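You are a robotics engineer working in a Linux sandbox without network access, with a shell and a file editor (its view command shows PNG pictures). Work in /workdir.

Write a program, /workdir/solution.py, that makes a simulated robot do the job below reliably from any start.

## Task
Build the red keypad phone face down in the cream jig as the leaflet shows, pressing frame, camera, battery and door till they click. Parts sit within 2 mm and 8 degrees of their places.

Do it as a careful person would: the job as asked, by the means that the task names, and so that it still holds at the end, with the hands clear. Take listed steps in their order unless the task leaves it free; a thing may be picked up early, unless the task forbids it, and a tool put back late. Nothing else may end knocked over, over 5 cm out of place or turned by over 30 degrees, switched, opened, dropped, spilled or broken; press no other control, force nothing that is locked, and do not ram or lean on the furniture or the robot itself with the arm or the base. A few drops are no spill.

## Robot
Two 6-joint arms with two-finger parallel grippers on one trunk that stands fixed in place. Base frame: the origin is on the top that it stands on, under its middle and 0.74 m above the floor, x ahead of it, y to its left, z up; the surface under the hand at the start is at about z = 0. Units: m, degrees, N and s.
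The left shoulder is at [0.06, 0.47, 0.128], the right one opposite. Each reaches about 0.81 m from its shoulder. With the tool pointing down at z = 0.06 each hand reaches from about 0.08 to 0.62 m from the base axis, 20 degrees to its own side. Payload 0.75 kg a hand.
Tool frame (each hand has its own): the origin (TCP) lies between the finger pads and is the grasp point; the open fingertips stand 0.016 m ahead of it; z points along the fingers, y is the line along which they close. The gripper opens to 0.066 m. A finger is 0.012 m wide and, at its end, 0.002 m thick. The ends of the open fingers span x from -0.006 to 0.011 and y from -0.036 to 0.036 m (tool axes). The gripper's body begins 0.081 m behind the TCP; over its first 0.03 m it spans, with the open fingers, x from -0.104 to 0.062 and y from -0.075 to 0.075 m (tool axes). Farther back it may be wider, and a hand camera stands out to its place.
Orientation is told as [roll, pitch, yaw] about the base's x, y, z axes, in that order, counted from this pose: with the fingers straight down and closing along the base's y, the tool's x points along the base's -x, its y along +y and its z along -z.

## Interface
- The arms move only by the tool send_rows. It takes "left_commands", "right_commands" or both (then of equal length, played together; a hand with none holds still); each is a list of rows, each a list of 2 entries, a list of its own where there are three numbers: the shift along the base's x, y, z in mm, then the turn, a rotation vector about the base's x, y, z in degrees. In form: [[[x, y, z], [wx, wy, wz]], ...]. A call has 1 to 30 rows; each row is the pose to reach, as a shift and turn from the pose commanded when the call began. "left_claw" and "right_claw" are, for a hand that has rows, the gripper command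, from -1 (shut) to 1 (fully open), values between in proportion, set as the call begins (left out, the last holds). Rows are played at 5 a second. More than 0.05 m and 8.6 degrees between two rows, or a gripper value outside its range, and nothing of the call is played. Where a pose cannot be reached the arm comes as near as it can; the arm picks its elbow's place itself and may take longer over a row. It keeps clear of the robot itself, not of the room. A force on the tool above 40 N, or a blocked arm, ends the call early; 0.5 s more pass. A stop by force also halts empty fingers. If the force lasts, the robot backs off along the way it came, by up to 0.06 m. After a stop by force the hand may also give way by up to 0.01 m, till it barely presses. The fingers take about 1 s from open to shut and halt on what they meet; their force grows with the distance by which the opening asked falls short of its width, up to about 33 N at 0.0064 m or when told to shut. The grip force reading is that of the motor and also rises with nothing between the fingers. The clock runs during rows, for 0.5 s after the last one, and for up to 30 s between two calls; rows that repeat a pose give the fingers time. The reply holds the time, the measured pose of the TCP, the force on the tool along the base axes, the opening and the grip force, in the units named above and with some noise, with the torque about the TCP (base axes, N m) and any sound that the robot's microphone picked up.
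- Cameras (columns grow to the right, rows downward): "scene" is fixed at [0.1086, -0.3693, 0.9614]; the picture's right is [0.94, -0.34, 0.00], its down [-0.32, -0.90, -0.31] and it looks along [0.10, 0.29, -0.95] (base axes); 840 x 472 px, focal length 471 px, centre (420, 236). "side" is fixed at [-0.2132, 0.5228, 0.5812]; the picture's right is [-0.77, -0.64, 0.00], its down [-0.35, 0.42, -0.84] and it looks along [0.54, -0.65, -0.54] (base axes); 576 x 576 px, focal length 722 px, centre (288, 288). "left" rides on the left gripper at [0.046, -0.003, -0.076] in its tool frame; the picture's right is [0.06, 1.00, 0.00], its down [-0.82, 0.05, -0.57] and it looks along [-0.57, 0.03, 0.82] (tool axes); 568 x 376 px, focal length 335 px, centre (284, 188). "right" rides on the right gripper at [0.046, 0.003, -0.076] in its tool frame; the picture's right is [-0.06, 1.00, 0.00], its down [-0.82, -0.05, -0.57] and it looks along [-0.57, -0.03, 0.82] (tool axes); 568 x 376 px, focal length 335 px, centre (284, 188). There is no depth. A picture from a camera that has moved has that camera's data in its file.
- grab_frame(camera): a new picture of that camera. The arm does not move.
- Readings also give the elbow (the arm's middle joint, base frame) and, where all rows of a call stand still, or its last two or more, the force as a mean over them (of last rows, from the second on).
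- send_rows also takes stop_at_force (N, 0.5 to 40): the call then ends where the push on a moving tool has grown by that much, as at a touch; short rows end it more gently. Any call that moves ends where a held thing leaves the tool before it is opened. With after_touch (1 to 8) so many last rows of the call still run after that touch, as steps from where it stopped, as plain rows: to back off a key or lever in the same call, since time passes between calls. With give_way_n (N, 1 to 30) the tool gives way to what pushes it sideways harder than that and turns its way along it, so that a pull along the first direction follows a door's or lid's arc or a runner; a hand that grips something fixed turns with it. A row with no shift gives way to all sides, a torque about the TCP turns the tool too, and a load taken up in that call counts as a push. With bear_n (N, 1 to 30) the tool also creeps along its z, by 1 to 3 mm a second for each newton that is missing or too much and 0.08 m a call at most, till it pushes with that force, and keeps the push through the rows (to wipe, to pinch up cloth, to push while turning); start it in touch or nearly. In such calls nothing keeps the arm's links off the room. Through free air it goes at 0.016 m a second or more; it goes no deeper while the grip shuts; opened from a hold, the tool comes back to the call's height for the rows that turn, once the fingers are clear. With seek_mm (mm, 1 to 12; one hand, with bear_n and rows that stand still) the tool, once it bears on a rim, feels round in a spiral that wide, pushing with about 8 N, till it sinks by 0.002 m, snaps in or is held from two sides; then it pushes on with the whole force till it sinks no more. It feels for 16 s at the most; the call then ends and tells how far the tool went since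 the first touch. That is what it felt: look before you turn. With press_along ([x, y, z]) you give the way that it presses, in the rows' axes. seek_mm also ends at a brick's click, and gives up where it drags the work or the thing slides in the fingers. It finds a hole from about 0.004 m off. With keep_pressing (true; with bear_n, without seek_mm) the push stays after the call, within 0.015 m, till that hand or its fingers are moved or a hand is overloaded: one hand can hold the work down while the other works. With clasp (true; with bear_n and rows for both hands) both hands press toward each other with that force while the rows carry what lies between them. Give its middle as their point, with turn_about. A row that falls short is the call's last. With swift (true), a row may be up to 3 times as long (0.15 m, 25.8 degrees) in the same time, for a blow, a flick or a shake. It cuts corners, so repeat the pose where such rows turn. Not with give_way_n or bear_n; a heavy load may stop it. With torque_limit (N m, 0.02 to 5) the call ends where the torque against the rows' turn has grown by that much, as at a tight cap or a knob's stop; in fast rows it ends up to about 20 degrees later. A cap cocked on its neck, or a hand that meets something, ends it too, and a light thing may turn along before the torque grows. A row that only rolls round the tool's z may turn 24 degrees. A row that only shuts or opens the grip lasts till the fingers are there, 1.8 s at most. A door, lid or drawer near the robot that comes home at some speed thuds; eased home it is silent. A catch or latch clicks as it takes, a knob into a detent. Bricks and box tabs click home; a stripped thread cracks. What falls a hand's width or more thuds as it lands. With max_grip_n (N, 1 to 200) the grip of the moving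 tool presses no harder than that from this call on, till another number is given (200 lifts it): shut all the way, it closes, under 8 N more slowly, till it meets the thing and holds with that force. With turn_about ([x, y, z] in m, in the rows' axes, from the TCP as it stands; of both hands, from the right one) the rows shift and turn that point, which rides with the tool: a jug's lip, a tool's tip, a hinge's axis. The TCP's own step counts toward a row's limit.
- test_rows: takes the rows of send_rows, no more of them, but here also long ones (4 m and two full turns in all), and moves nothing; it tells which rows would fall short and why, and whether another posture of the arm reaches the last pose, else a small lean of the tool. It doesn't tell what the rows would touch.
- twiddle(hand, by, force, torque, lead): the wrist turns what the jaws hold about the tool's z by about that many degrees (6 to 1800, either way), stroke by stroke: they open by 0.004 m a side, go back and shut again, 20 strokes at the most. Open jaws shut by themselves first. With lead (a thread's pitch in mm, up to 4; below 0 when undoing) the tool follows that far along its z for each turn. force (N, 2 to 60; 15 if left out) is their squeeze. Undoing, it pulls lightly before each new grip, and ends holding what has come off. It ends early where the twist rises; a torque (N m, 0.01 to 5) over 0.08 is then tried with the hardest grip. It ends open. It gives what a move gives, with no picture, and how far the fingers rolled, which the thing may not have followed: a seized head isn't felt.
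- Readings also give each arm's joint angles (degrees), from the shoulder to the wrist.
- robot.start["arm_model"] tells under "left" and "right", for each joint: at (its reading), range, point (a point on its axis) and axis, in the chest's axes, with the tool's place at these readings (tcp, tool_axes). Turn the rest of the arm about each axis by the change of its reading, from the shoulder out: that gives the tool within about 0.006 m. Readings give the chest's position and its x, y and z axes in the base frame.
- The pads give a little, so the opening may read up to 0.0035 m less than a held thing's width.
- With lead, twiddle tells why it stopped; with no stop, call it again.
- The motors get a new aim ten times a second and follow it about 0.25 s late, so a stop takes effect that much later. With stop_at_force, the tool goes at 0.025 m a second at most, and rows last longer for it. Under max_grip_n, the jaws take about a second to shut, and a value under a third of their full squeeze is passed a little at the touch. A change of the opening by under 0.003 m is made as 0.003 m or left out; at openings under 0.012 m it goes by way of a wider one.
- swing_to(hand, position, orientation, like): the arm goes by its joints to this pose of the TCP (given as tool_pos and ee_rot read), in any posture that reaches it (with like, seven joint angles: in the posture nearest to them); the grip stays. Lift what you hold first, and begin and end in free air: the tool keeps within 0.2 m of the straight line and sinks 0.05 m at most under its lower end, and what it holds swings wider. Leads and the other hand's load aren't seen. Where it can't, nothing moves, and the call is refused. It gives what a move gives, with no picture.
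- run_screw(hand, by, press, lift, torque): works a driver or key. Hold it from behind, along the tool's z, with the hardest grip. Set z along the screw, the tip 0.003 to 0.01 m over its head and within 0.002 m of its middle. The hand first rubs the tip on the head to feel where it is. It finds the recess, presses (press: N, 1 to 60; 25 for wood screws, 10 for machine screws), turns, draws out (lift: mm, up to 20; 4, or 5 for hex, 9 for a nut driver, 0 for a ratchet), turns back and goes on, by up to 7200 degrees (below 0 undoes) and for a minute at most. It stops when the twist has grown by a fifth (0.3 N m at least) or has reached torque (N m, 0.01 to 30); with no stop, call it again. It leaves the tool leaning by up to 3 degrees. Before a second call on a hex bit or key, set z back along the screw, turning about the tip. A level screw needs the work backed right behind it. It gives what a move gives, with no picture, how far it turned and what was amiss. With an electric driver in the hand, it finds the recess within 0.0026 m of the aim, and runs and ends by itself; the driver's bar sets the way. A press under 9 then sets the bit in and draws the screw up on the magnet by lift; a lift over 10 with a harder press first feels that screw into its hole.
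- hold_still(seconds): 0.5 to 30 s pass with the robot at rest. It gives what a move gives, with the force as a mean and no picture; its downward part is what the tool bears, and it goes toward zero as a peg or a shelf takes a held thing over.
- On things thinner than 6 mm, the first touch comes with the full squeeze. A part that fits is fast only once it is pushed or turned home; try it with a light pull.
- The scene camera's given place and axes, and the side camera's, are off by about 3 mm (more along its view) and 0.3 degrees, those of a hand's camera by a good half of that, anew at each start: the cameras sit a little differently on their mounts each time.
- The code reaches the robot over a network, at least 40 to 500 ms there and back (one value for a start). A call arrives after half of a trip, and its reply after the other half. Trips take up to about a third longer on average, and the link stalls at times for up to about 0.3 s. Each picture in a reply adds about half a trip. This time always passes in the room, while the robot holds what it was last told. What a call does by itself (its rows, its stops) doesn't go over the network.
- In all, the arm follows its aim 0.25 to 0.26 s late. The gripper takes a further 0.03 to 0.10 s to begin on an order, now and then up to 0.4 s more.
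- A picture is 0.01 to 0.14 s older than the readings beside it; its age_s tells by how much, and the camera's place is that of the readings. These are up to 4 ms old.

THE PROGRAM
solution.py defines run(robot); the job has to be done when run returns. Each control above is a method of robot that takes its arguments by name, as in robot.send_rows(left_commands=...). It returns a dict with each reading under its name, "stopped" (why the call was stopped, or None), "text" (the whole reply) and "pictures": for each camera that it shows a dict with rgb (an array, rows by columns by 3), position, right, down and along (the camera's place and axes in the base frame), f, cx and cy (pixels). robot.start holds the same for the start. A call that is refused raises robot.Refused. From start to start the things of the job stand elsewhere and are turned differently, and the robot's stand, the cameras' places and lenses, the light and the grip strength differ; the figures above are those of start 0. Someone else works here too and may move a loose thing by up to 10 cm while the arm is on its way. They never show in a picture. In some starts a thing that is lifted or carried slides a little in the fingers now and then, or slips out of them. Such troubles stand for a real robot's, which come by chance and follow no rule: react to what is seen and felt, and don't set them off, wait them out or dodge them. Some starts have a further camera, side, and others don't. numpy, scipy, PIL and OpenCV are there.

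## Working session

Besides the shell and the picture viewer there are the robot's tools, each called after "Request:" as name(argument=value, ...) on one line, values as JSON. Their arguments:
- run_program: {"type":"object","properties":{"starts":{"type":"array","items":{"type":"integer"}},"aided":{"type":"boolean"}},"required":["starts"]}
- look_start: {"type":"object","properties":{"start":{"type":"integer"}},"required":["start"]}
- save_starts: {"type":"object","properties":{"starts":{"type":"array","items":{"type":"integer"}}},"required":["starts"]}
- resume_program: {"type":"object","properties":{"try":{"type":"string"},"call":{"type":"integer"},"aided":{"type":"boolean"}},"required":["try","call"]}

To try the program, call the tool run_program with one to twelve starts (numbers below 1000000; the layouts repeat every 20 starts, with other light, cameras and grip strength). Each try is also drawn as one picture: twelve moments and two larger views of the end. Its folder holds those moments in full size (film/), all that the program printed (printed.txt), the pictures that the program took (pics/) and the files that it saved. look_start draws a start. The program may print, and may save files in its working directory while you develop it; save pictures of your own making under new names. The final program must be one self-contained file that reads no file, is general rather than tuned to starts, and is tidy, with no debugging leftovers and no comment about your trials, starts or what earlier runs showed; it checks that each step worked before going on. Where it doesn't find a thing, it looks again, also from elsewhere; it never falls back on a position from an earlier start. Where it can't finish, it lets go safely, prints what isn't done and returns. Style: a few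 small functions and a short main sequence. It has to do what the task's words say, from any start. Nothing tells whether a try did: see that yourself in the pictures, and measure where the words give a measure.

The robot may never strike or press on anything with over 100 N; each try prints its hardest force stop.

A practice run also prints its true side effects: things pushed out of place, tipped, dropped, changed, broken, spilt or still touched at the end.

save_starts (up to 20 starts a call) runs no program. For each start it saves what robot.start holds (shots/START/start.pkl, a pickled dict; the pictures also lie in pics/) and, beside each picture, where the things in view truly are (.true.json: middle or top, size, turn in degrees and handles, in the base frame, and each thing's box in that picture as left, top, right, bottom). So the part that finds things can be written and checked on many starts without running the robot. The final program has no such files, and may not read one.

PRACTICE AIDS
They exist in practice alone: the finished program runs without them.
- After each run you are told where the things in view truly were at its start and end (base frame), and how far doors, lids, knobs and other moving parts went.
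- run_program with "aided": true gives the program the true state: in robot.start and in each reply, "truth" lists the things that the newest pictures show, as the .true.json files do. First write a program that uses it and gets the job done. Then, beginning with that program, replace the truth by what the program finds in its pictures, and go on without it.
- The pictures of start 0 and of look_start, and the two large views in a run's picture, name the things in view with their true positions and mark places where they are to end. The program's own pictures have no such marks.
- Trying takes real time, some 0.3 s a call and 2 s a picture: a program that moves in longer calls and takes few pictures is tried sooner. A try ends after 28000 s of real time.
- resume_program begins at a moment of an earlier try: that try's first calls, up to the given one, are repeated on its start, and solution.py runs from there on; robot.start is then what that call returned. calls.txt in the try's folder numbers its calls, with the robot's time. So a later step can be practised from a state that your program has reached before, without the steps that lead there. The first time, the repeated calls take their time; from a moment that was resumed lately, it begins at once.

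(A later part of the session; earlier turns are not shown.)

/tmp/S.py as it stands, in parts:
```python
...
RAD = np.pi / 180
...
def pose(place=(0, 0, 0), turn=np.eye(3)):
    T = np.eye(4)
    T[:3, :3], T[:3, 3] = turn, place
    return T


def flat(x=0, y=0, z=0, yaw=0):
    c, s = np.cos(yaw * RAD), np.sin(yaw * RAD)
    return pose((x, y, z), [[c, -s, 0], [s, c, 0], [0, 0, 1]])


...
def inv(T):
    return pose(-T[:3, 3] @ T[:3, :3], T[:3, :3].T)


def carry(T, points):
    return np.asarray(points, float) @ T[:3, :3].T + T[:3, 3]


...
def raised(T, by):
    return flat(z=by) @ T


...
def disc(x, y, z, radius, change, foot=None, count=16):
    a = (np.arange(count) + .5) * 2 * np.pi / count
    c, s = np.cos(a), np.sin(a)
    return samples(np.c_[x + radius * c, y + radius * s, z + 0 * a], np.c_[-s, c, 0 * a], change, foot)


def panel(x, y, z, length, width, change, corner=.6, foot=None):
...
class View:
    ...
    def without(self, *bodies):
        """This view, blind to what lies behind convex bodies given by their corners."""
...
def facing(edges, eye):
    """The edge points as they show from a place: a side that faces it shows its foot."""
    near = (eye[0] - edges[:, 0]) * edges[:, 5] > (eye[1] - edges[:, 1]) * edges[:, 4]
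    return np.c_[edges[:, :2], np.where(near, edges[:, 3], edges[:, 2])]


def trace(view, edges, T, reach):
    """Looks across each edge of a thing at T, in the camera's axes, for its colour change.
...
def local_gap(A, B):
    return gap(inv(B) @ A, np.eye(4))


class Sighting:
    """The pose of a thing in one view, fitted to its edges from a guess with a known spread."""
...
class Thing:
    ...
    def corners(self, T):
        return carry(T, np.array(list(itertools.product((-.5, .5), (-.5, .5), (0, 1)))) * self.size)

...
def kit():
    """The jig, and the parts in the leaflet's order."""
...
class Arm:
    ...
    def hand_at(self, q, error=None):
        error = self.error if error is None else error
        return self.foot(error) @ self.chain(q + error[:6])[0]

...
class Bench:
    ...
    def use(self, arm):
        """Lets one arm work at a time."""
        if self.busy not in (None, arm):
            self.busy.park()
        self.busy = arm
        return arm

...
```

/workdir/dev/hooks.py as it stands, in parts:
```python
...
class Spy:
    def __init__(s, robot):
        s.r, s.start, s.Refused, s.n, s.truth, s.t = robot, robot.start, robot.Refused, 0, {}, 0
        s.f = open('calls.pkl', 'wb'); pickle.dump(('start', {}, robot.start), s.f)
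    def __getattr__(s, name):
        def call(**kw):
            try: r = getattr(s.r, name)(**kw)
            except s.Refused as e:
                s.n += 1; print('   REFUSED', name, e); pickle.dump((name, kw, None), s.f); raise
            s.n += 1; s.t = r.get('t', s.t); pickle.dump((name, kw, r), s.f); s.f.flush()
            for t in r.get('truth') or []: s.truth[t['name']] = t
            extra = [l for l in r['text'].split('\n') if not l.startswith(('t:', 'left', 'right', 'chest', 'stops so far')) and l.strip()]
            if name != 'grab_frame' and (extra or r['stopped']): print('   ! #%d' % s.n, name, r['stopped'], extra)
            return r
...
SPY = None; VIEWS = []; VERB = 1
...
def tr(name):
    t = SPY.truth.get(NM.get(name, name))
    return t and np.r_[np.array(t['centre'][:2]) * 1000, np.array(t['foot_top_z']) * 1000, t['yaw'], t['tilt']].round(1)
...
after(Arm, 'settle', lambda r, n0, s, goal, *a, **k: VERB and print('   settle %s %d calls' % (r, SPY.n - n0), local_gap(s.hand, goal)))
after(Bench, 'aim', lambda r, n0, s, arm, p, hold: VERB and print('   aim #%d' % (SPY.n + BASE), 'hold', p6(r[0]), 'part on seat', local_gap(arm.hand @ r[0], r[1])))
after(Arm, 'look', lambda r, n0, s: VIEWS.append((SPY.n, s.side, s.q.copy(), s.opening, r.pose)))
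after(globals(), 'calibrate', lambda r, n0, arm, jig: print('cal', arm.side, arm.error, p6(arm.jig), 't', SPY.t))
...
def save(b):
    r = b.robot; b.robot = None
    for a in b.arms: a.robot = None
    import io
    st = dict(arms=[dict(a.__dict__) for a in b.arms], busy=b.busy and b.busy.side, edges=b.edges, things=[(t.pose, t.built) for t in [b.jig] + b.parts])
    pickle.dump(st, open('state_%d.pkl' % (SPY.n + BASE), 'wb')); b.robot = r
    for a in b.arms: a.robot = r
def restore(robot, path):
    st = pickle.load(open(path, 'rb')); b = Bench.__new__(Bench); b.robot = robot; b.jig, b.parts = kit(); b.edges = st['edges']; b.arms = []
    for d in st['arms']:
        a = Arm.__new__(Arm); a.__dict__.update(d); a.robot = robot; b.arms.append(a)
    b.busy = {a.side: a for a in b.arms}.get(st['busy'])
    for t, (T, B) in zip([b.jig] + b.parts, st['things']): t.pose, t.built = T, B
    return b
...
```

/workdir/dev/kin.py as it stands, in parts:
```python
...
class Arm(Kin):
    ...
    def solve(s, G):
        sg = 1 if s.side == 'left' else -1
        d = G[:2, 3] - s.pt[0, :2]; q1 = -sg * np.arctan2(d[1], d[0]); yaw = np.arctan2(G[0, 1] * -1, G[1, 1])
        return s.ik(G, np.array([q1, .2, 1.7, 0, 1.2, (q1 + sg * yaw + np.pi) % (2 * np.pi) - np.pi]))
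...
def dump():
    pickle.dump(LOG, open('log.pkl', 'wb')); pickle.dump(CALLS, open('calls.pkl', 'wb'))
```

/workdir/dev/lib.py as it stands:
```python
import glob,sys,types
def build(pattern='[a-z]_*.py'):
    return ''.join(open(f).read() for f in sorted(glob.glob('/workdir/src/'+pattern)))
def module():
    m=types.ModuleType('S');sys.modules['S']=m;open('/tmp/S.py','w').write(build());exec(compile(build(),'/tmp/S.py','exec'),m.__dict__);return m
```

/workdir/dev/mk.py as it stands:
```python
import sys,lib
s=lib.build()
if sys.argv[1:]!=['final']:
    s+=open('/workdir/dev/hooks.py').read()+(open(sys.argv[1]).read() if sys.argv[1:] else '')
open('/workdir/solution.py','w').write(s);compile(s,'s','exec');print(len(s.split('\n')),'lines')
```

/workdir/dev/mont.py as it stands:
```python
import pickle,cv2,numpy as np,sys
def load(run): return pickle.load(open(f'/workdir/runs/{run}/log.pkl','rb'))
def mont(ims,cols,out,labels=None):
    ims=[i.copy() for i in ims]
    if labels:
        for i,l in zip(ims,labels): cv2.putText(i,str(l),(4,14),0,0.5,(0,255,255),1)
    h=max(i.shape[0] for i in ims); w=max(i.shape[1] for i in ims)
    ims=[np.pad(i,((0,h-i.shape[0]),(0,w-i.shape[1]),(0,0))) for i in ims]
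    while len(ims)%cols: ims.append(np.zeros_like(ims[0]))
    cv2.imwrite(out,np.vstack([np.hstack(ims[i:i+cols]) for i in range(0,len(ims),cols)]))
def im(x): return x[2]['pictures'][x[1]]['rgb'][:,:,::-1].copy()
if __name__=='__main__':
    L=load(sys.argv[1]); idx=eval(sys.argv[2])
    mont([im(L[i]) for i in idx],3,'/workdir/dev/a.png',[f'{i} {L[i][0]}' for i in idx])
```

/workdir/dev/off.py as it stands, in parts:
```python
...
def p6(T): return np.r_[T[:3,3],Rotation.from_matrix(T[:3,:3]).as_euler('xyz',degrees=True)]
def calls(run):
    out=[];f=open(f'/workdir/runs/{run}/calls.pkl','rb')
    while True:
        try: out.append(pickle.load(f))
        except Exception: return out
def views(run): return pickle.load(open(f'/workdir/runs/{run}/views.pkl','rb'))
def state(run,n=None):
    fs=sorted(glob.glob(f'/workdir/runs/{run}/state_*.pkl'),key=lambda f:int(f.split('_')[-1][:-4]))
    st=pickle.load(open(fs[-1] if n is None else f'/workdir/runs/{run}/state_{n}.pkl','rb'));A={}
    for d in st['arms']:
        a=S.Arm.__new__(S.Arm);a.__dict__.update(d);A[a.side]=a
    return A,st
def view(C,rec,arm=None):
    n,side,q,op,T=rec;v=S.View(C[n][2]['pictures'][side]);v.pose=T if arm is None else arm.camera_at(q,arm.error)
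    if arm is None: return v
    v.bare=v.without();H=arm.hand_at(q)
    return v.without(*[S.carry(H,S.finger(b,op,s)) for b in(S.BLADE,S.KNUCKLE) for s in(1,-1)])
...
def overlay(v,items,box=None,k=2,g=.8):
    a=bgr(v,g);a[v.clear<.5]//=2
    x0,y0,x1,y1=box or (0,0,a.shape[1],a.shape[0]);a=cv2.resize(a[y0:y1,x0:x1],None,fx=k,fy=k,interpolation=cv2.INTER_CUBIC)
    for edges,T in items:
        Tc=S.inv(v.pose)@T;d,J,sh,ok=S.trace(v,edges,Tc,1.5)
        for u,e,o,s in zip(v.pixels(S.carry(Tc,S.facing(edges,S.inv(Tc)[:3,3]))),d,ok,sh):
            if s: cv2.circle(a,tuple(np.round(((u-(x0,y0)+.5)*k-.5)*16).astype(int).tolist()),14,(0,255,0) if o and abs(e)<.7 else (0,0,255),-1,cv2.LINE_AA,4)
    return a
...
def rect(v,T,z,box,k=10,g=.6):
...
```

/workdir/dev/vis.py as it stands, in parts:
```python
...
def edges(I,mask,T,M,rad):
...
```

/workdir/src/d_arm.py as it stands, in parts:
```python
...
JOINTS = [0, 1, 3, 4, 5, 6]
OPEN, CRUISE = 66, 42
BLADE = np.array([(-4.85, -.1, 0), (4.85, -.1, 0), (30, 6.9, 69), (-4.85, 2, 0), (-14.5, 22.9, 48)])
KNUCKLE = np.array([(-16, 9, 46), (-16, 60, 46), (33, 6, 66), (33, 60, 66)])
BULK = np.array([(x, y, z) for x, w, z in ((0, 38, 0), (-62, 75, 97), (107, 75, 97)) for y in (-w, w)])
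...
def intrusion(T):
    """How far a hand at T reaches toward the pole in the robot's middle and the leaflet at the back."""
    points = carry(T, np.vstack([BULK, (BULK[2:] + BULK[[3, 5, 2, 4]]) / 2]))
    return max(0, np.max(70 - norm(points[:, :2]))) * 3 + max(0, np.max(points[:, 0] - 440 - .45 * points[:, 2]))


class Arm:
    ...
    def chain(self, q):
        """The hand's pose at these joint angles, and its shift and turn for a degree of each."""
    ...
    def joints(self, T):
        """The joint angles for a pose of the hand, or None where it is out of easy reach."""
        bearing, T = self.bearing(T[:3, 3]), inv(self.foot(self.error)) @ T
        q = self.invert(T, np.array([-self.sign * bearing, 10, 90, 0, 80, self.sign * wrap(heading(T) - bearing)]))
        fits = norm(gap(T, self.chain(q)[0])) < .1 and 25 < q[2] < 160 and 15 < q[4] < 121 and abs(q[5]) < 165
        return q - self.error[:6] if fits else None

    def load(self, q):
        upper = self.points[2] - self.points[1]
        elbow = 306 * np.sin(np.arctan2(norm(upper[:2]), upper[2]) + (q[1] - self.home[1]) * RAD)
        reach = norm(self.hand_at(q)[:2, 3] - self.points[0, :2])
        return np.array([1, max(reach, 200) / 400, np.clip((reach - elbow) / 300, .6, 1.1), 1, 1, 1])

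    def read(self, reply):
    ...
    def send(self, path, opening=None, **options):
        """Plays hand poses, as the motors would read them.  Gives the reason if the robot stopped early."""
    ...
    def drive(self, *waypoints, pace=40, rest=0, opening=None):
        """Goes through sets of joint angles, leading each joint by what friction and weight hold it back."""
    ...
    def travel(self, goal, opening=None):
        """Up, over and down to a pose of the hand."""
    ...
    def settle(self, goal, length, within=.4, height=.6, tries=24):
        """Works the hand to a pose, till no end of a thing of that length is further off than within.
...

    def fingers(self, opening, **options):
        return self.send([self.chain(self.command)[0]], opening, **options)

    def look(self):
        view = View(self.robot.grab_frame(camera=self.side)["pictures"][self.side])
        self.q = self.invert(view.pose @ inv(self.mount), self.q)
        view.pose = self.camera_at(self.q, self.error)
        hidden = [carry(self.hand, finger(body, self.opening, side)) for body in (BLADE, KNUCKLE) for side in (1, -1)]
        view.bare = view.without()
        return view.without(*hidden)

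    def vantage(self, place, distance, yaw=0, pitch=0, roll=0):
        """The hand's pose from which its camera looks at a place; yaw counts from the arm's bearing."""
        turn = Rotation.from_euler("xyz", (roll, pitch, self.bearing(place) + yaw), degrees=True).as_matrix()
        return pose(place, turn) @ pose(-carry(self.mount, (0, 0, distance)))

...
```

View /workdir/dev/a.png

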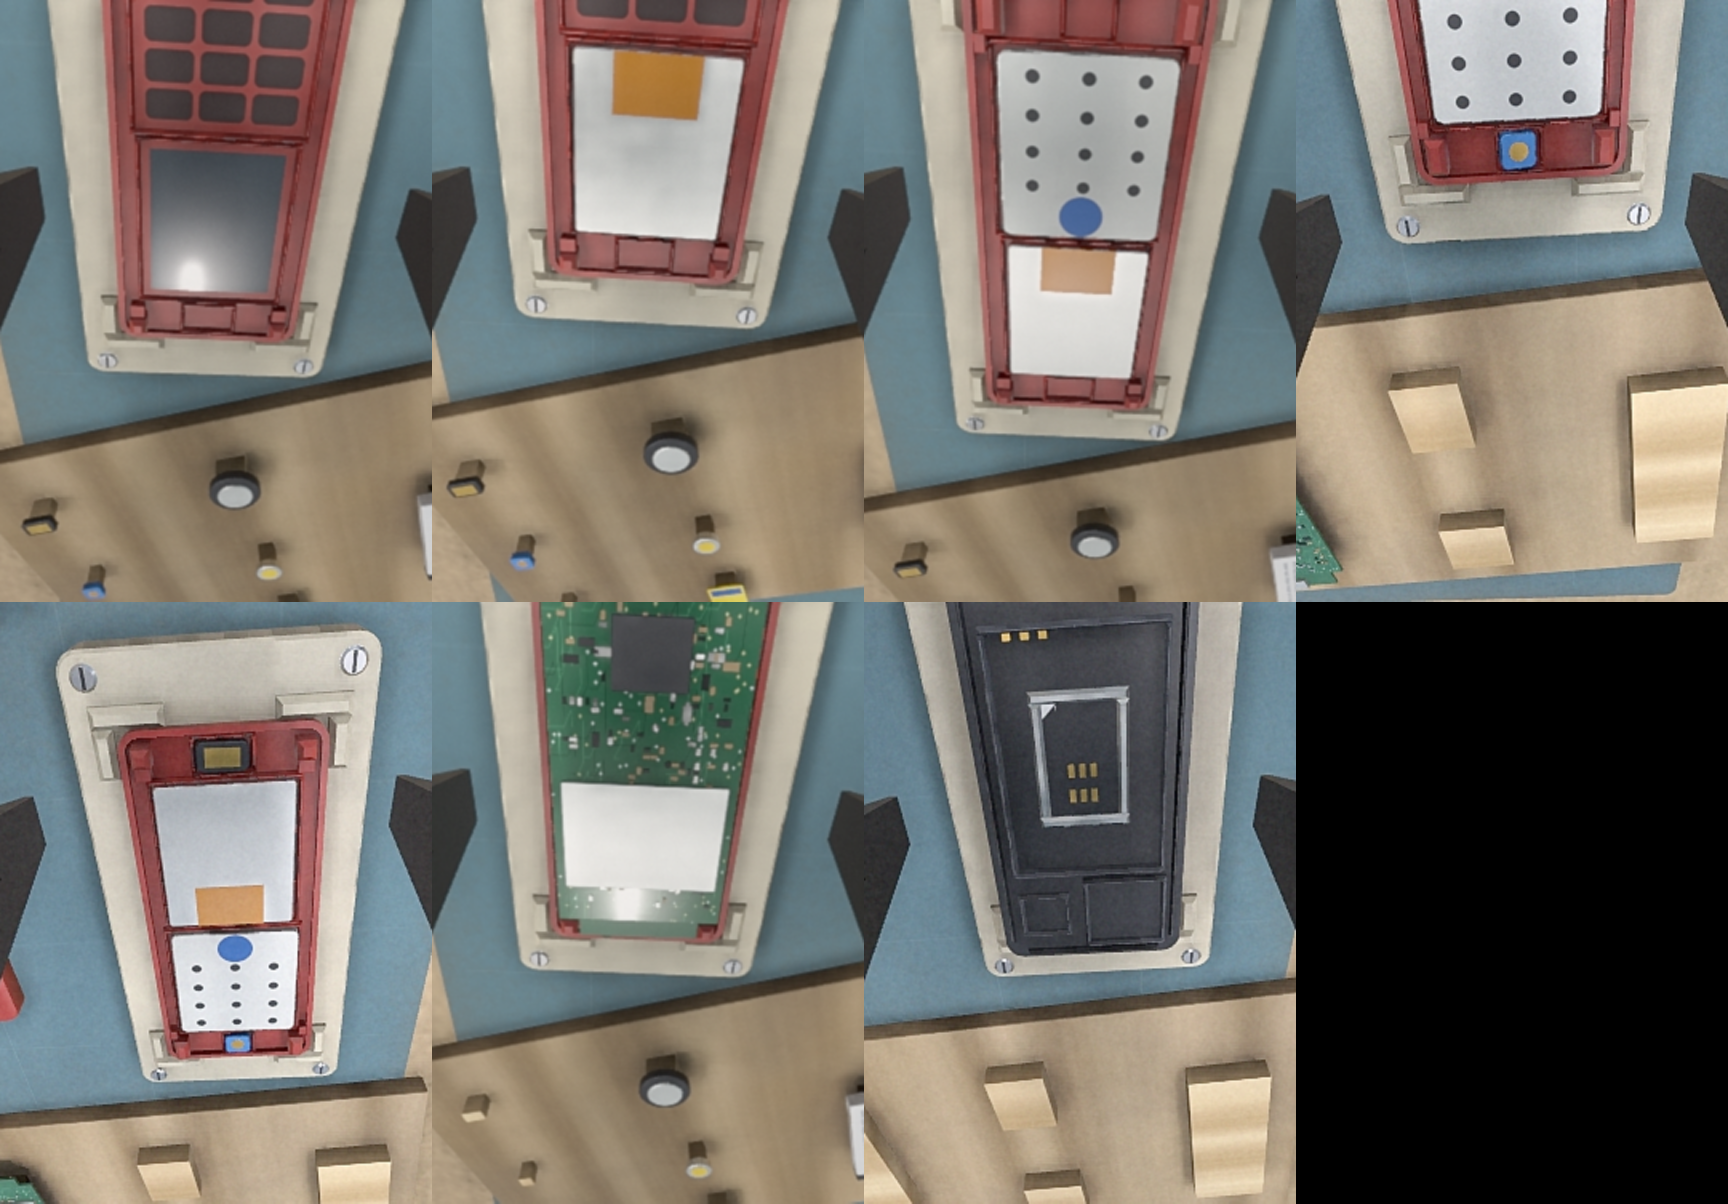

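```bash
cd /workdir; sed -n '/rec #13[0-9] micro/,/FIT #147/p' runs/023_start0/printed.txt | cut -c1-160; cd dev; cat > t1.py <<'E'
from off import *
C=calls('023_start0');V={v[0]+49:v for v in views('023_start0')}
jig,parts=S.kit()
ims=[]
for stn,k,ns in ((129,3,(148,159,163,167,171)),(171,4,(182,187,192,196))):
  A,st=state('023_start0',stn);arm=A['right'];p=parts[k];built=st['things'][1][1]
  for n in ns:
    v=view(C,V[n],arm);H=arm.hand_at(V[n][2])
    hold=S.flat(0,0,-1.2,180)
    held=S.Sighting(v,p.edges,H@hold,(1.5,1,.3,1,1,3),(6,4,3,2,1.5,1.5))
    vv=v.without(p.corners(held.pose)) if n not in(171,196) else v
    b=S.Sighting(vv,st['edges'],arm.jig,(.4,.4,.2,.1,.1,.15));b2=S.Sighting(vv,st['edges'],arm.jig,(1.5,1.5,.5,.3,.3,.5))
    seat=built@p.seat
    print(n,'%.2f %.2f'%(b.score,b.shown),S.local_gap(b.pose@seat,arm.jig@seat),'%.2f'%b2.score,S.local_gap(b2.pose@seat,arm.jig@seat),V[n][2])
    if n in(163,167,192): ims.append(overlay(vv,[(st['edges'],b.pose),(p.edges,held.pose)],(130,0,440,300),2))
mont(ims,3,'a.png')
E
python t1.py
```

```text
   rec #133 microphone ('1.00', array([ 218.91, -177.28,   15.15,   -0.21,   -0.11,  -69.2 ]))
   rec #135 microphone ('1.00', array([ 217.96, -177.42,   15.36,    0.  ,    0.1 ,  -70.38]))
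 located #86 microphone right [ 218.13 -177.9    16.62  -70.49] true [ 218. -182.   16.   19.  -71.    0.] hold [  0. 180.]
   settle True 9 calls [-0.16  0.02 -0.28 -0.12  0.13 -0.08]
 picked #97 width 7.0 force 25.4 hold [  -0.25    0.     -1.21   -0.23   -0.01 -179.99]
   aim #148 hold [ -0.12   0.05  -1.18  -0.18   0.14 179.64] part on seat [-0.6  -0.61  7.48 -0.2   0.05 -0.66]
   settle True 4 calls [ 0.98  0.28  0.99  0.08 -0.26  0.19]
   settle True 6 calls [ 0.03  0.23  0.21  0.15 -0.12 -0.22]
   aim #159 hold [ -0.13   0.05  -1.15  -0.12   0.34 179.67] part on seat [-0.63  0.1   2.7  -0.24  0.19  0.01]
   settle True 3 calls [ 0.02 -0.    0.16  0.13 -0.47  0.18]
   aim #163 hold [ -0.1    0.03  -1.12  -0.05   0.59 179.55] part on seat [-0.12  0.93  2.07  0.03  0.62  0.42]
   settle True 3 calls [-0.3   0.25 -0.15 -0.07 -0.46  0.1 ]
   aim #167 hold [ -0.15   0.03  -1.1    0.01   0.67 179.45] part on seat [ 0.39  0.69  2.37  0.02  0.54 -0.21]
FIT #122 t262 microphone [-0.08 -0.04  0.52] true [260.  58.  13.  18. -91.  12.]
   rec #173 earpiece ('1.00', array([ 203.04, -130.15,   15.27,   -0.2 ,    0.15,  -71.03]))
   rec #175 earpiece ('1.00', array([ 202.19, -130.01,   15.99,    0.04,    0.15,  -71.93]))
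 located #126 earpiece right [ 202.31 -130.52   16.69  -71.61] true [ 202. -135.   16.   19.  -71.    0.] hold [  0. 180.]
   settle True 3 calls [-0.05 -0.7   0.32  0.08  0.   -0.15]
 picked #131 width 11.3 force 13.3 hold [   0.36    0.     -1.73    0.18    0.07 -179.8 ]
   aim #182 hold [  1.49  -0.03  -1.74   0.15   0.05 179.78] part on seat [-0.56  0.94  4.66 -0.13 -0.67 -0.38]
   settle True 0 calls [ 0.55 -0.94 -0.62  0.13  0.67 -0.38]
   settle True 4 calls [ 0.14 -0.27  0.22 -0.15  0.13  0.07]
   aim #187 hold [  0.53  -0.02  -1.76   0.15  -0.   179.82] part on seat [ 0.87  0.55  2.43  0.13 -0.23  0.24]
   settle True 4 calls [ 0.11  0.08 -0.05 -0.15  0.26  0.46]
   aim #192 hold [  0.82  -0.05  -1.75   0.13   0.01 179.63] part on seat [-0.2   0.42  2.31  0.   -0.15  0.03]
FIT #147 t294 earpiece [-0.01  0.34 -1.49] true [260. -40.  13.  16. -91.   0.]
148 0.79 0.27 [-0.48  0.55  0.14  0.   -0.01  0.15] 0.79 [-0.48  0.54  0.12  0.01 -0.13  0.21] [ 71.81  53.16  41.22  -6.17  85.09 -14.82]
159 0.69 0.26 [ 0.25  0.6  -0.    0.14  0.04  0.01] 0.73 [0.26 0.49 0.04 0.61 0.12 0.12] [ 71.74  53.16  42.17  -6.21  84.13 -15.4 ]
163 0.53 0.27 [ 0.29  0.21  0.62  0.03  0.1  -0.31] 0.65 [ 0.42  0.18  0.99  0.32 -0.03 -0.69] [ 71.68  52.67  43.13  -6.21  83.42 -15.66]
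167 0.60 0.28 [ 0.57 -0.16  0.52  0.04  0.06 -0.06] 0.64 [ 0.85 -0.1   1.53  0.47  0.08  0.09] [ 71.72  52.62  43.18  -6.22  83.62 -15.34]
171 0.61 0.38 [ 0.53  0.08  0.5   0.06  0.08 -0.25] 0.70 [ 0.68  0.12  0.98  0.58 -0.22 -0.36] [ 71.63  52.32  38.75  -6.26  87.99 -15.52]
182 0.59 0.49 [-0.07 -0.07  0.26 -0.02  0.29  0.22] 0.60 [-0.05 -0.07  0.19 -0.07  0.41  0.28] [ 67.58  31.56  81.52  -6.06  66.84 -19.46]
187 0.69 0.49 [-0.02 -0.02  0.21 -0.06  0.28  0.12] 0.68 [-0.01  0.02  0.19 -0.27  0.33  0.18] [ 67.59  31.27  82.51  -6.06  65.63 -19.93]
192 0.62 0.49 [-0.06 -0.09  0.29 -0.01  0.15  0.38] 0.61 [-0.05 -0.04  0.28 -0.34  0.24  0.52] [ 67.65  31.43  82.22  -6.02  65.81 -20.12]
196 0.68 1.00 [ 0.14 -0.02  0.08  0.1   0.    0.03] 0.69 [ 0.14 -0.06  0.08  0.35  0.03  0.04] [ 67.53  29.75  79.74  -6.22  69.95 -19.8 ]
```

View /workdir/dev/a.png

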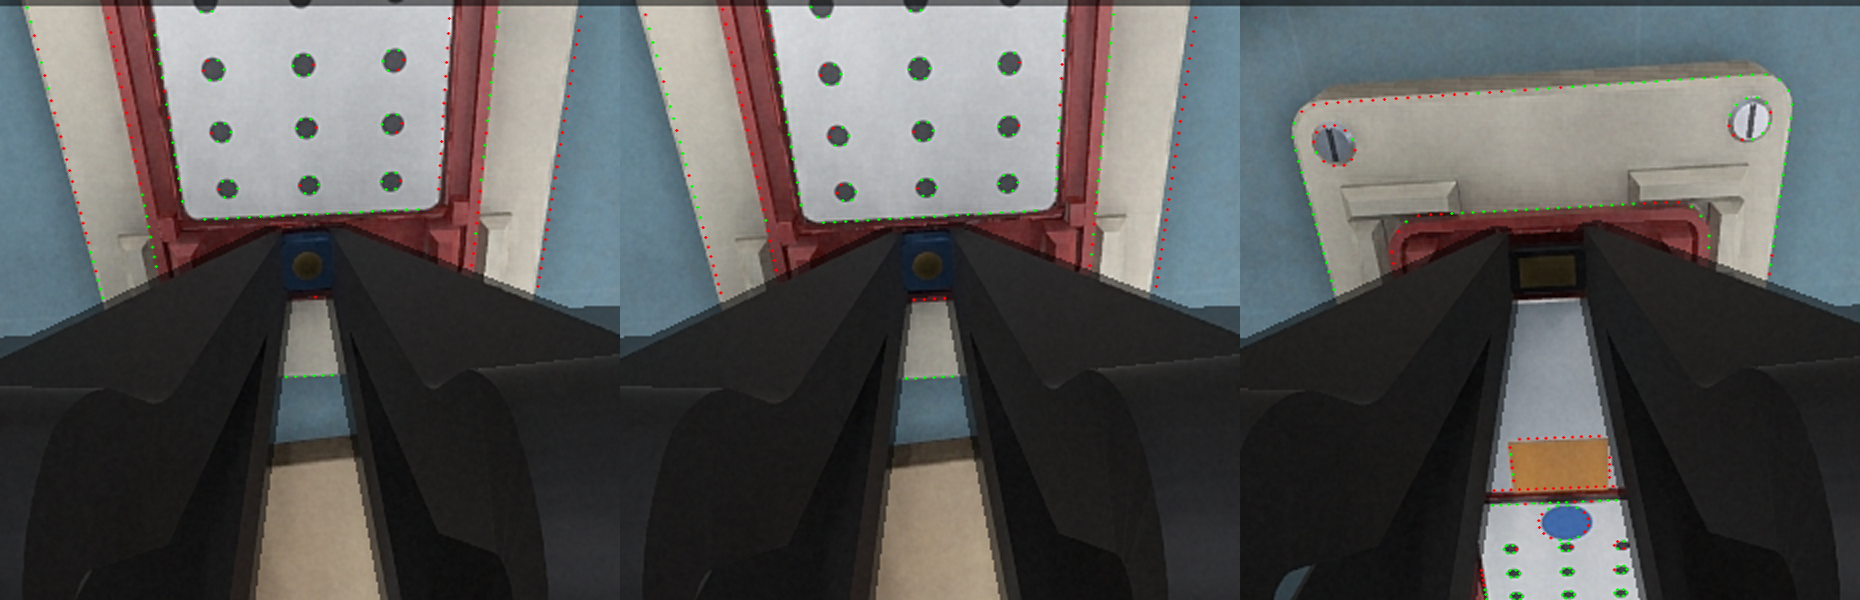

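```bash
cd /workdir/dev; cat > t2.py <<'E'
from off import *
C=calls('023_start0');V={v[0]+49:v for v in views('023_start0')}
jig,parts=S.kit();h=parts[0]
A,st=state('023_start0',251)
built=[t[1] for t in st['things']]
for p,b in zip(parts,built[1:]): 
    if b is not None: print(p.name,p6(b))
out=h.edges[abs(h.edges[:,2]-3)<.01]
for n in (73,84,93,101,105,117,123,125,129,148,159,163,167,171,182,187,192,196):
    arm=A[V[n][1]];v=view(C,V[n],arm);H=arm.hand_at(V[n][2])
    op=V[n][3]
    if op<60: v=v.without(S.carry(H,np.array([(x,y,z) for x in(-21,21) for y in(-op/2,op/2) for z in(-1.5,1.5)])*((1 if op>20 else .25),1,1)))
    j=S.Sighting(v,jig.edges,arm.jig,(1,1,.5,.3,.3,.5))
    E=h.edges if n<80 else out
    o=S.Sighting(v,E,j.pose,(1,1,.05,.02,.02,1))
    s='%d %s jig %.2f %.2f %s hous %.2f %s'%(n,V[n][1][0],j.score,j.shown,S.local_gap(j.pose,arm.jig),o.score,S.local_gap(o.pose,j.pose)[[0,1,5]])
    for k,n0 in((1,105),(2,129)):
        if n>=n0:
            p=parts[k];q=S.Sighting(v,p.edges,j.pose@p.seat,(1,1,1,.05,.05,1))
            if q.shown>.4: s+=' %s %.2f %s'%(p.name[:3],q.score,S.local_gap(q.pose,j.pose@p.seat)[[0,1,2,5]])
    print(s)
E
python t2.py
```

```text
front housing [ 0.12  0.06  0.    0.    0.   -0.46]
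display [22.42  0.03  1.2   0.    0.   -0.72]
keymat [-21.96   0.46   1.2    0.     0.    -0.21]
microphone [-48.96   0.42   1.2    0.     0.     0.06]
earpiece [49.31  0.01  1.2   0.    0.   -1.96]
circuit board [ 0.15 -0.41  4.5   0.    0.    0.39]
middle frame [ 0.03  0.23  3.    0.    0.   -0.53]
73 l jig 0.99 0.61 [-0.09  0.11  0.    0.04  0.05  0.01] hous 0.76 [ 0.26  0.15 -0.47]
84 l jig 1.00 0.29 [0.1  0.21 0.   0.02 0.03 0.07] hous 0.69 [ 0.88 -0.15 -0.48]
93 l jig 1.00 0.28 [0.17 0.27 0.06 0.02 0.01 0.02] hous 0.73 [ 0.65  0.2  -0.26]
101 l jig 1.00 0.28 [0.06 0.17 0.09 0.07 0.04 0.03] hous 0.71 [ 0.72  0.28 -0.34]
105 l jig 0.99 0.53 [-0.03  0.31  0.05  0.06  0.06 -0.01] hous 0.58 [ 0.52  0.17 -0.32] dis 0.84 [ 0.07  0.05  0.68 -0.73]
117 l jig 1.00 0.48 [ 0.1   0.21 -0.21  0.14  0.06  0.01] hous 0.53 [ 0.83 -0.16 -0.32] dis 1.00 [ 0.06  0.08  0.71 -0.75]
123 l jig 0.99 0.47 [ 0.24  0.1   0.02  0.07  0.04 -0.01] hous 0.55 [ 0.76  0.14 -0.13] dis 1.00 [ 0.01 -0.01  0.67 -0.55]
125 l jig 0.99 0.46 [ 0.57 -0.02 -0.11  0.13  0.06 -0.03] hous 0.57 [ 0.74  0.16 -0.12] dis 1.00 [-0.1   0.    0.7  -0.54]
129 l jig 0.99 0.70 [-0.04  0.06  0.08  0.02  0.07 -0.02] hous 0.75 [ 0.57  0.04 -0.23] dis 0.82 [ 0.03  0.33  0.62 -0.39] key 0.85 [-0.04  0.54  1.24 -0.01]
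148 r jig 1.00 0.19 [-0.04  0.67  0.12  0.02 -0.02  0.12] hous 0.51 [-0.37  0.27 -0.01] key 0.89 [-0.07  0.46  0.49 -0.07]
159 r jig 1.00 0.19 [0.04 0.75 0.01 0.01 0.01 0.11] hous 0.51 [-0.    0.01 -0.04] key 0.88 [0.66 0.2  0.58 0.03]
163 r jig 1.00 0.19 [ 0.09  0.64  0.31  0.01 -0.01  0.08] hous 0.51 [-0.    0.17 -0.08] key 0.90 [ 0.54 -0.31  0.65 -0.87]
167 r jig 1.00 0.19 [ 0.24  0.68  0.13  0.02 -0.04  0.1 ] hous 0.51 [ 0.   -0.02 -0.02] key 0.89 [ 0.63 -0.52  0.63 -0.79]
171 r jig 0.98 0.42 [ 0.2   0.72  0.11  0.01 -0.14  0.1 ] hous 0.71 [-0.22 -0.05  0.05] key 0.93 [ 0.58 -0.49  0.37 -0.77]
182 r jig 0.89 0.45 [-0.03  0.03  0.22 -0.01  0.11 -0.04] hous 0.46 [-0.25 -0.21 -0.28] key 0.98 [ 0.26 -0.42  0.48 -0.85]
187 r jig 0.94 0.44 [-0.01  0.07  0.17 -0.07  0.1  -0.04] hous 0.44 [-0.17  0.05 -0.35] key 0.98 [ 0.36  0.01  0.49 -0.79]
192 r jig 0.93 0.44 [ 0.08  0.07  0.21  0.    0.1  -0.06] hous 0.40 [-0.15  0.06  0.07] key 0.99 [ 0.35 -0.47  0.5  -0.84]
196 r jig 0.97 1.00 [ 0.15  0.04 -0.09  0.04  0.05 -0.03] hous 0.71 [-0.24 -0.39 -0.17] dis 0.76 [-0.72 -0.03  0.38 -0.18] key 1.00 [ 0.25 -0.48  0.5  -0.81]
```

```bash
cd /workdir/dev; cat > t3.py <<'E'
from off import *
C=calls('023_start0');V={v[0]+49:v for v in views('023_start0')}
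jig,parts=S.kit();h=parts[0]
A,st=state('023_start0',251)
ims=[]
def R(n,z,box,k=14):
    arm=A[V[n][1]];v=view(C,V[n],arm)
    j=S.Sighting(v,jig.edges,arm.jig,(1,1,.5,.3,.3,.5))
    print(n,p6(S.inv(j.pose)@v.pose)[:3])
    return rect(v,j.pose,z,box,k)
ims=[R(73,3,(30,64,-30,30)),R(196,3,(30,64,-30,30)),R(171,3,(-64,-30,-30,30)),R(129,3,(-64,-30,-30,30))]
mont(ims,4,'a.png')
E
python t3.py
```

```text
73 [-39.31  -4.5  119.6 ]
196 [ 92.15  -1.14 123.62]
171 [ -5.99  -1.59 122.57]
129 [-61.71  -1.68 118.19]
```

View /workdir/dev/a.png

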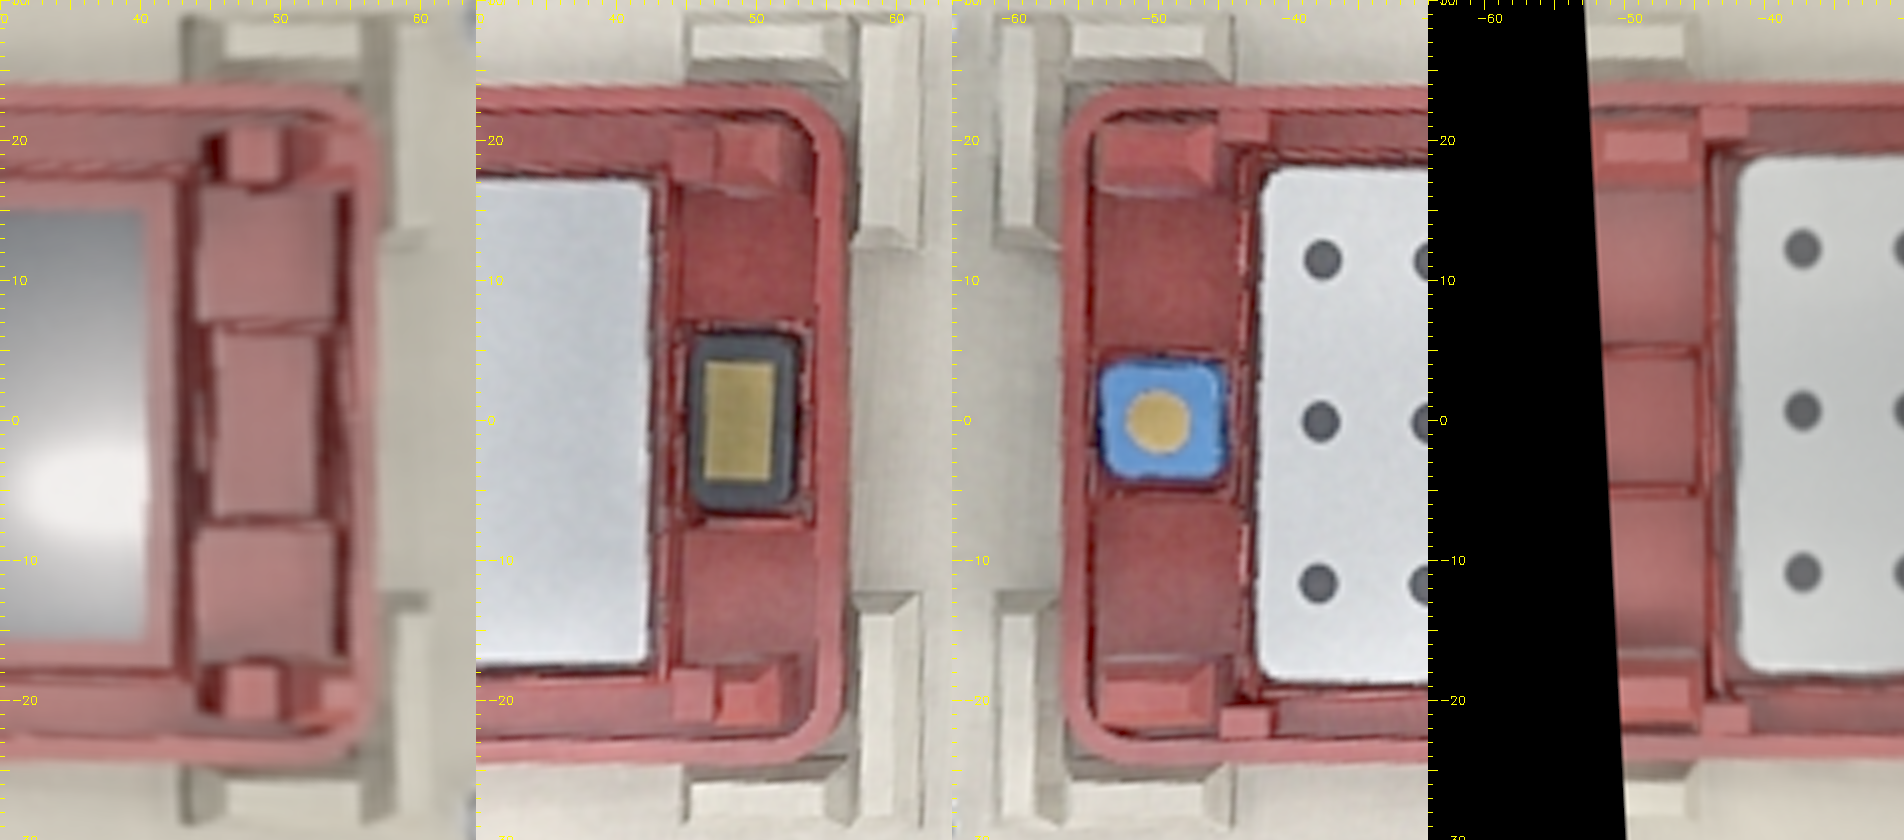

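```bash
cd /workdir; python - <<'E'
p='src/d_arm.py';s=open(p).read()
s=s.replace('''OPEN, CRUISE = 66, 42
''','''OPEN, CRUISE = 66, 42
SPRINGS = np.array([43, 265, 227, 10.4, 37, 10.4]) * RAD    # N m a degree
''')
s=s.replace('''    def fingers(self,''','''    def bear(self, q, force, rows=6):
        """Winds up the joints' springs so that the fingertips, at these joint angles, exert that force."""
        wound = self.chain(q)[1][:3].T @ force / RAD / 1000 / SPRINGS
        play = self.play * self.load(q)
        aim = q + wound + play.mean(0) + np.tanh(wound / .05) * (play[1] - play[0]) / 2
        start = self.command
        return self.send([self.chain(start + share * (aim - start))[0] for share in np.arange(1, rows + 1) / rows])

    def fingers(self,''')
open(p,'w').write(s)
p='dev/hooks.py';s=open(p).read()
s=s.replace("s.n += 1; s.t =","s.n += 1; s.last = r; s.t =")
s=s.replace("robot.Refused, 0, {}, 0","robot.Refused, BASE, {}, 0").replace("SPY.n + BASE","SPY.n")
s=s.replace("VIEWS.append((SPY.n,","VIEWS.append((SPY.n - BASE,")
s+='''
def orbit(b, arm, places, stances, dist=128):
    b.use(arm)
    for place in places:
        for st in stances:
            goal = arm.vantage(carry(arm.jig, place), dist, *st)
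            goal = raised(goal, max(0, 36 - goal[2, 3]))
            if arm.joints(goal) is not None and not intrusion(goal): arm.travel(goal, OPEN); arm.look()
'''
open(p,'w').write(s)
E
cat > dev/x3.py <<'E'
BASE = 251
def main(robot):
    b = restore(robot, '/workdir/runs/023_start0/state_251.pkl'); arm = b.busy; p = b.parts[6]
    goal = arm.jig @ flat(5, 0, 10 + 3, 180)
    arm.travel(raised(goal, 8), 0); arm.settle(goal, 5, .8, 1)
    q = arm.joints(raised(goal, -3))
    for f in (2, 5, 8, 11, 14, 17, 20, 23, 26):
        arm.bear(q, (0, 0, -f), 4)
        print(f, p6(inv(arm.jig) @ arm.hand), arm.reply['right_wrist_force'], [l for l in arm.reply['text'].split('\n') if 'sound' in l or 'click' in l])
        if 'click' in arm.reply['text']: break
    print(arm.reply['text']); print(arm.reply.keys())
    arm.bear(q, (0, 0, 0), 4); print(p6(inv(arm.jig) @ arm.hand))
    arm.drive(arm.joints(raised(arm.hand, 22)), pace=10, rest=1); arm.fingers(OPEN); arm.look(); print(tr(p.name)); save(b)
    orbit(b, arm, [(42, 0, 8), (0, 0, 8), (-42, 0, 8)], [(y - 20, 0) for y in (-150, -70, 20, 110)])
    print(tr(p.name))
E
cd dev; python mk.py x3.py
```

```text
903 lines
```

Request:
resume_program(try="023_start0", call=251, aided=true)

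```text
start 0: the program ran to its end; ended at 441 s after 39 calls; force stops 0; side effects: none; picture: runs/024_start0/film.png
truly, at the start (base frame, m): front housing middle [0.211, 0.177, 0.02], turned -85.0 degrees; rubber keymat middle [0.286, 0.221, 0.018], turned -85.0 degrees; display module middle [0.292, 0.145, 0.018], turned -85.0 degrees; earpiece middle [0.202, -0.135, 0.018], turned -71.0 degrees; microphone middle [0.218, -0.182, 0.018], turned -71.0 degrees; keypad circuit board middle [0.368, 0.191, 0.017], turned -85.0 degrees; loudspeaker middle [0.272, -0.111, 0.018], turned -71.0 degrees; vibration motor middle [0.29, -0.163, 0.018], turned -71.0 degrees; sim card middle [0.306, -0.211, 0.016], turned -71.0 degrees; middle frame middle [0.235, -0.363, 0.005], turned 177.0 degrees; camera module middle [0.234, -0.23, 0.019], turned -71.0 degrees; keypad battery middle [0.362, -0.133, 0.019], turned -71.0 degrees; battery door middle [0.39, 0.03, 0.004], turned 2.0 degrees; housing parts rest middle [0.291, 0.184, 0.008], turned -85.0 degrees; small parts rest middle [0.296, -0.156, 0.008], turned -71.0 degrees; keypad phone leaflet middle [0.609, -0.037, 0.133], turned -88.0 degrees
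truly, at the end (base frame, m): front housing middle [0.26, 0.01, 0.016], turned -90.0 degrees; rubber keymat middle [0.26, 0.032, 0.015], turned -90.0 degrees; display module middle [0.26, -0.012, 0.015], turned -90.0 degrees; earpiece middle [0.26, -0.039, 0.015], turned -90.0 degrees; microphone middle [0.26, 0.058, 0.015], turned -90.0 degrees; keypad circuit board middle [0.259, 0.01, 0.018], turned -90.0 degrees; loudspeaker middle [0.272, -0.111, 0.018], turned -71.0 degrees; vibration motor middle [0.29, -0.163, 0.018], turned -71.0 degrees; sim card middle [0.306, -0.211, 0.016], turned -71.0 degrees; middle frame middle [0.26, 0.01, 0.02], turned -91.0 degrees; camera module middle [0.234, -0.23, 0.019], turned -71.0 degrees; keypad battery middle [0.362, -0.133, 0.019], turned -71.0 degrees; battery door middle [0.39, 0.03, 0.004], turned 2.0 degrees; housing parts rest middle [0.291, 0.184, 0.008], turned -85.0 degrees; charge indicator middle [0.235, 0.365, 0.014], turned -90.0 degrees; torch module middle [0.29, 0.365, 0.014], turned -90.0 degrees
   settle True 7 calls [-0.41  0.2  -0.3   0.36  0.25  0.15]
2 [   4.04    0.2    10.76    0.16   -0.24 -179.84] [2.3, 3.9, 10.8] []
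5 [  4.1   -0.11  10.69   0.22  -0.39 179.92] [1.6, 4.0, 12.6] []
8 [  3.8   -0.66  10.78   0.44  -0.51 179.81] [1.7, 0.3, 13.5] []
11 [  3.81  -1.03  10.63   0.61  -0.38 179.6 ] [1.9, 0.3, 16.8] []
14 [  3.48  -1.26  10.63   1.12  -0.66 179.41] [2.1, 3.1, 19.7] []
   ! #265 send_rows None ['heard: snap']
17 [  3.51  -0.87   9.75   1.37  -0.94 179.18] [1.5, -1.3, 20.9] []
20 [  3.65  -0.85   9.75   1.62  -0.97 178.89] [0.7, -2.5, 22.0] []
23 [  3.72  -0.93   9.66   1.91  -1.06 178.68] [4.3, 3.6, 27.4] []
26 [  3.71  -0.91   9.78   2.19  -1.18 178.42] [3.6, 0.4, 29.5] []
t: 396.9
left_tool_pos: [0.2562, 0.3947, 0.2041]
left_ee_rot: [2.8, -0.6, -24.0]
left_wrist_force: [0.1, -0.1, -0.2]
left_ft_torque: [0.0, 0.0, -0.02]
left_gripper_width: 0.0659
left_grasp_force: 0.0
left_joint angles: [23.7, -28.7, 0.0, 121.8, -2.8, 86.3, -0.1]
left_elbow: [-0.0239, 0.5071, 0.4201]
right_tool_pos: [0.2608, 0.0163, 0.0374]
right_ee_rot: [-3.5, 0.2, 87.5]
right_wrist_force: [3.6, 0.4, 29.5]
right_ft_torque: [-0.13, 0.09, 0.1]
right_gripper_width: 0.0
right_grasp_force: 25.8
right_joint angles: [68.9, 39.1, 0.0, 67.6, -3.6, 72.4, -17.7]
right_elbow: [0.1451, -0.2501, 0.323]
right joints allow a turn about the tool's z of: [190.0, -150.0]
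chest position: [0.0001, -0.0, 0.128]
chest axes: [[1.0, 0.0, 0.0003], [0.0, 1.0, 0.0], [-0.0003, 0.0, 1.0]]
dict_keys(['stopped', 'text', 't', 'left_tool_pos', 'left_ee_rot', 'left_wrist_force', 'left_ft_torque', 'left_gripper_width', 'left_grasp_force', 'left_joint angles', 'left_elbow', 'right_tool_pos', 'right_ee_rot', 'right_wrist_force', 'right_ft_torque', 'right_gripper_width', 'right_grasp_force', 'right_joint angles', 'right_elbow', "right joints allow a turn about the tool's z of", 'chest position', 'chest axes', 'truth', 'pictures'])
[  3.99  -0.36  10.12   0.33  -0.35 179.65]
[260.  10.  16.  25. -91.   0.]
[260.  10.  16.  25. -91.   0.]
calls 290 sim 441.2 real 76 cpu 1
```

```bash
cd /workdir; sed -i 's/wound = self.chain(q)\[1\]/wound = self.chain(q + self.error[:6])[1]/' src/d_arm.py; cd dev; cat >> off.py <<'E'
def jigviews(run,stn=None,lo=0):
    """views of a run with pose given in the jig's frame"""
    C=calls(run);A,st=state(run,stn);jig,_=S.kit();out=[]
    for rec in views(run):
        if rec[0]<lo: continue
        arm=A[rec[1]];v=view(C,rec,arm);j=S.Sighting(v,jig.edges,arm.jig,(1.5,1.5,1,.3,.3,.5),(6,4,3,2,1.5,1.5))
        v.pose=S.inv(j.pose)@v.pose;v.n=rec[0];v.j=j;v.off=S.local_gap(j.pose,arm.jig);out.append(v)
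    return out
def fitedges(vs,f,x0,free=None,T=np.eye(4),verbose=True):
    x=np.array(x0,float);free=list(range(len(x))) if free is None else free
    for reach in (5,3,2,1.5,1.5):
        rows=[];rhs=[];E=f(*x);tot=0
        for v in vs:
            Tc=S.inv(v.pose)@T;d,J,sh,ok=S.trace(v,E,Tc,reach);eye=S.inv(Tc)[:3,3];P=S.facing(E,eye);tot+=sh.sum()
            cols=[]
            for i in free:
                y=x.copy();y[i]+=1e-3;E2=f(*y)
                if len(E2)!=len(E): y[i]-=2e-3;E2=f(*y);cols.append(np.sum(J[:,:3]*(P-S.facing(E2,eye)),1)/1e-3)
                else: cols.append(np.sum(J[:,:3]*(S.facing(E2,eye)-P),1)/1e-3)
            rows.append(np.array(cols).T[ok]);rhs.append(d[ok])
        J=np.vstack(rows);d=np.concatenate(rhs);s=np.zeros(len(free))
        for _ in range(6):
            w=1/(1+((d-J@s)/max(.5,.3*reach))**2)**2;H=J.T*w@J+np.eye(len(free))*.5;s=np.linalg.solve(H,J.T*w@d)
        x[free]+=s
    r=d-J@s
    if verbose: print(x,'in %.2f med %.2f'%(np.sum(abs(r)<.7)/tot,np.median(abs(r))))
    return x
E
python - <<'E'
from off import *
vs=jigviews('024_start0')
for v in vs: print(v.n,v.pose[:3,3],'%.2f %.2f'%(v.j.score,v.j.shown),v.off)
pickle.dump([(v.image,v.clear,v.pose,v.focal,v.centre) for v in vs],open('/tmp/vs.pkl','wb'))
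g=(-1,-.8,-.2)
fitedges(vs,lambda x,y,z,l,w,f:S.panel(x,y,z,l,w,S.LIGHTER,5.5,f),(0,0,9,112,48,4))
fitedges(vs,lambda x,y,z,l,w:S.panel(x,y,z,l,w,S.DARKER,2),(0,0,10.4,30.4,20.2))
fitedges(vs,lambda x,y,z:np.vstack([S.panel(3*i+x,y+2.53*j,z,3.3,1.5,g,.3) for i in(-1,1) for j in(-1,0,1)]),(-5,0,9.2))
fitedges(vs,lambda x,y,z:np.vstack([S.disc(x,y+3.6*j,z,1,g,count=4) for j in(-1,0,1)]),(27.1,10,12.6))
mont([rect(v,np.eye(4),10,(-60,60,-28,28),7.5,.45) for v in (vs[0],vs[5],vs[6],vs[7],vs[8],vs[-1])],2,'a.png')
E
```

```text
21 [ 46.59  -1.77 128.96] 0.99 0.62 [ 0.22  0.26  0.04 -0.07 -0.11  0.01]
23 [  7.78 -67.3  113.13] 0.96 0.55 [-0.04 -0.41 -0.41 -0.04 -0.05 -0.04]
25 [109.09 -33.82 111.56] 0.95 0.99 [ 0.03 -0.15 -0.11 -0.1   0.12  0.  ]
27 [ 76.39  68.46 113.2 ] 0.94 0.63 [ 0.12  0.09  0.02  0.09  0.04 -0.05]
29 [-32.13 -67.87 113.46] 0.98 0.65 [-0.18 -0.38  0.11  0.01 -0.13 -0.04]
31 [ 68.46 -31.27 114.08] 0.98 0.81 [-0.01  0.08  0.09 -0.09 -0.    0.01]
33 [ 33.37  69.03 113.76] 0.97 0.65 [ 0.1   0.2   0.07 -0.05  0.06 -0.01]
35 [-71.97 -67.98 111.04] 0.97 0.60 [-0.28  0.22  0.17 -0.02 -0.05  0.07]
37 [ 26.32 -28.26 114.51] 0.97 0.57 [-0.1   0.15  0.2   0.02 -0.08 -0.02]
39 [-11.07  69.2  111.54] 0.99 0.56 [0.19 0.61 0.1  0.04 0.01 0.09]
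[  0.31  -0.4    9.98 111.69  47.59   1.14] in 0.61 med 0.43
[ 0.4  -0.39 11.31 29.68 19.7 ] in 0.93 med 0.26
[-4.59 -0.3  10.15] in 0.99 med 0.15
[26.99  8.54 13.27] in 0.83 med 0.36
```

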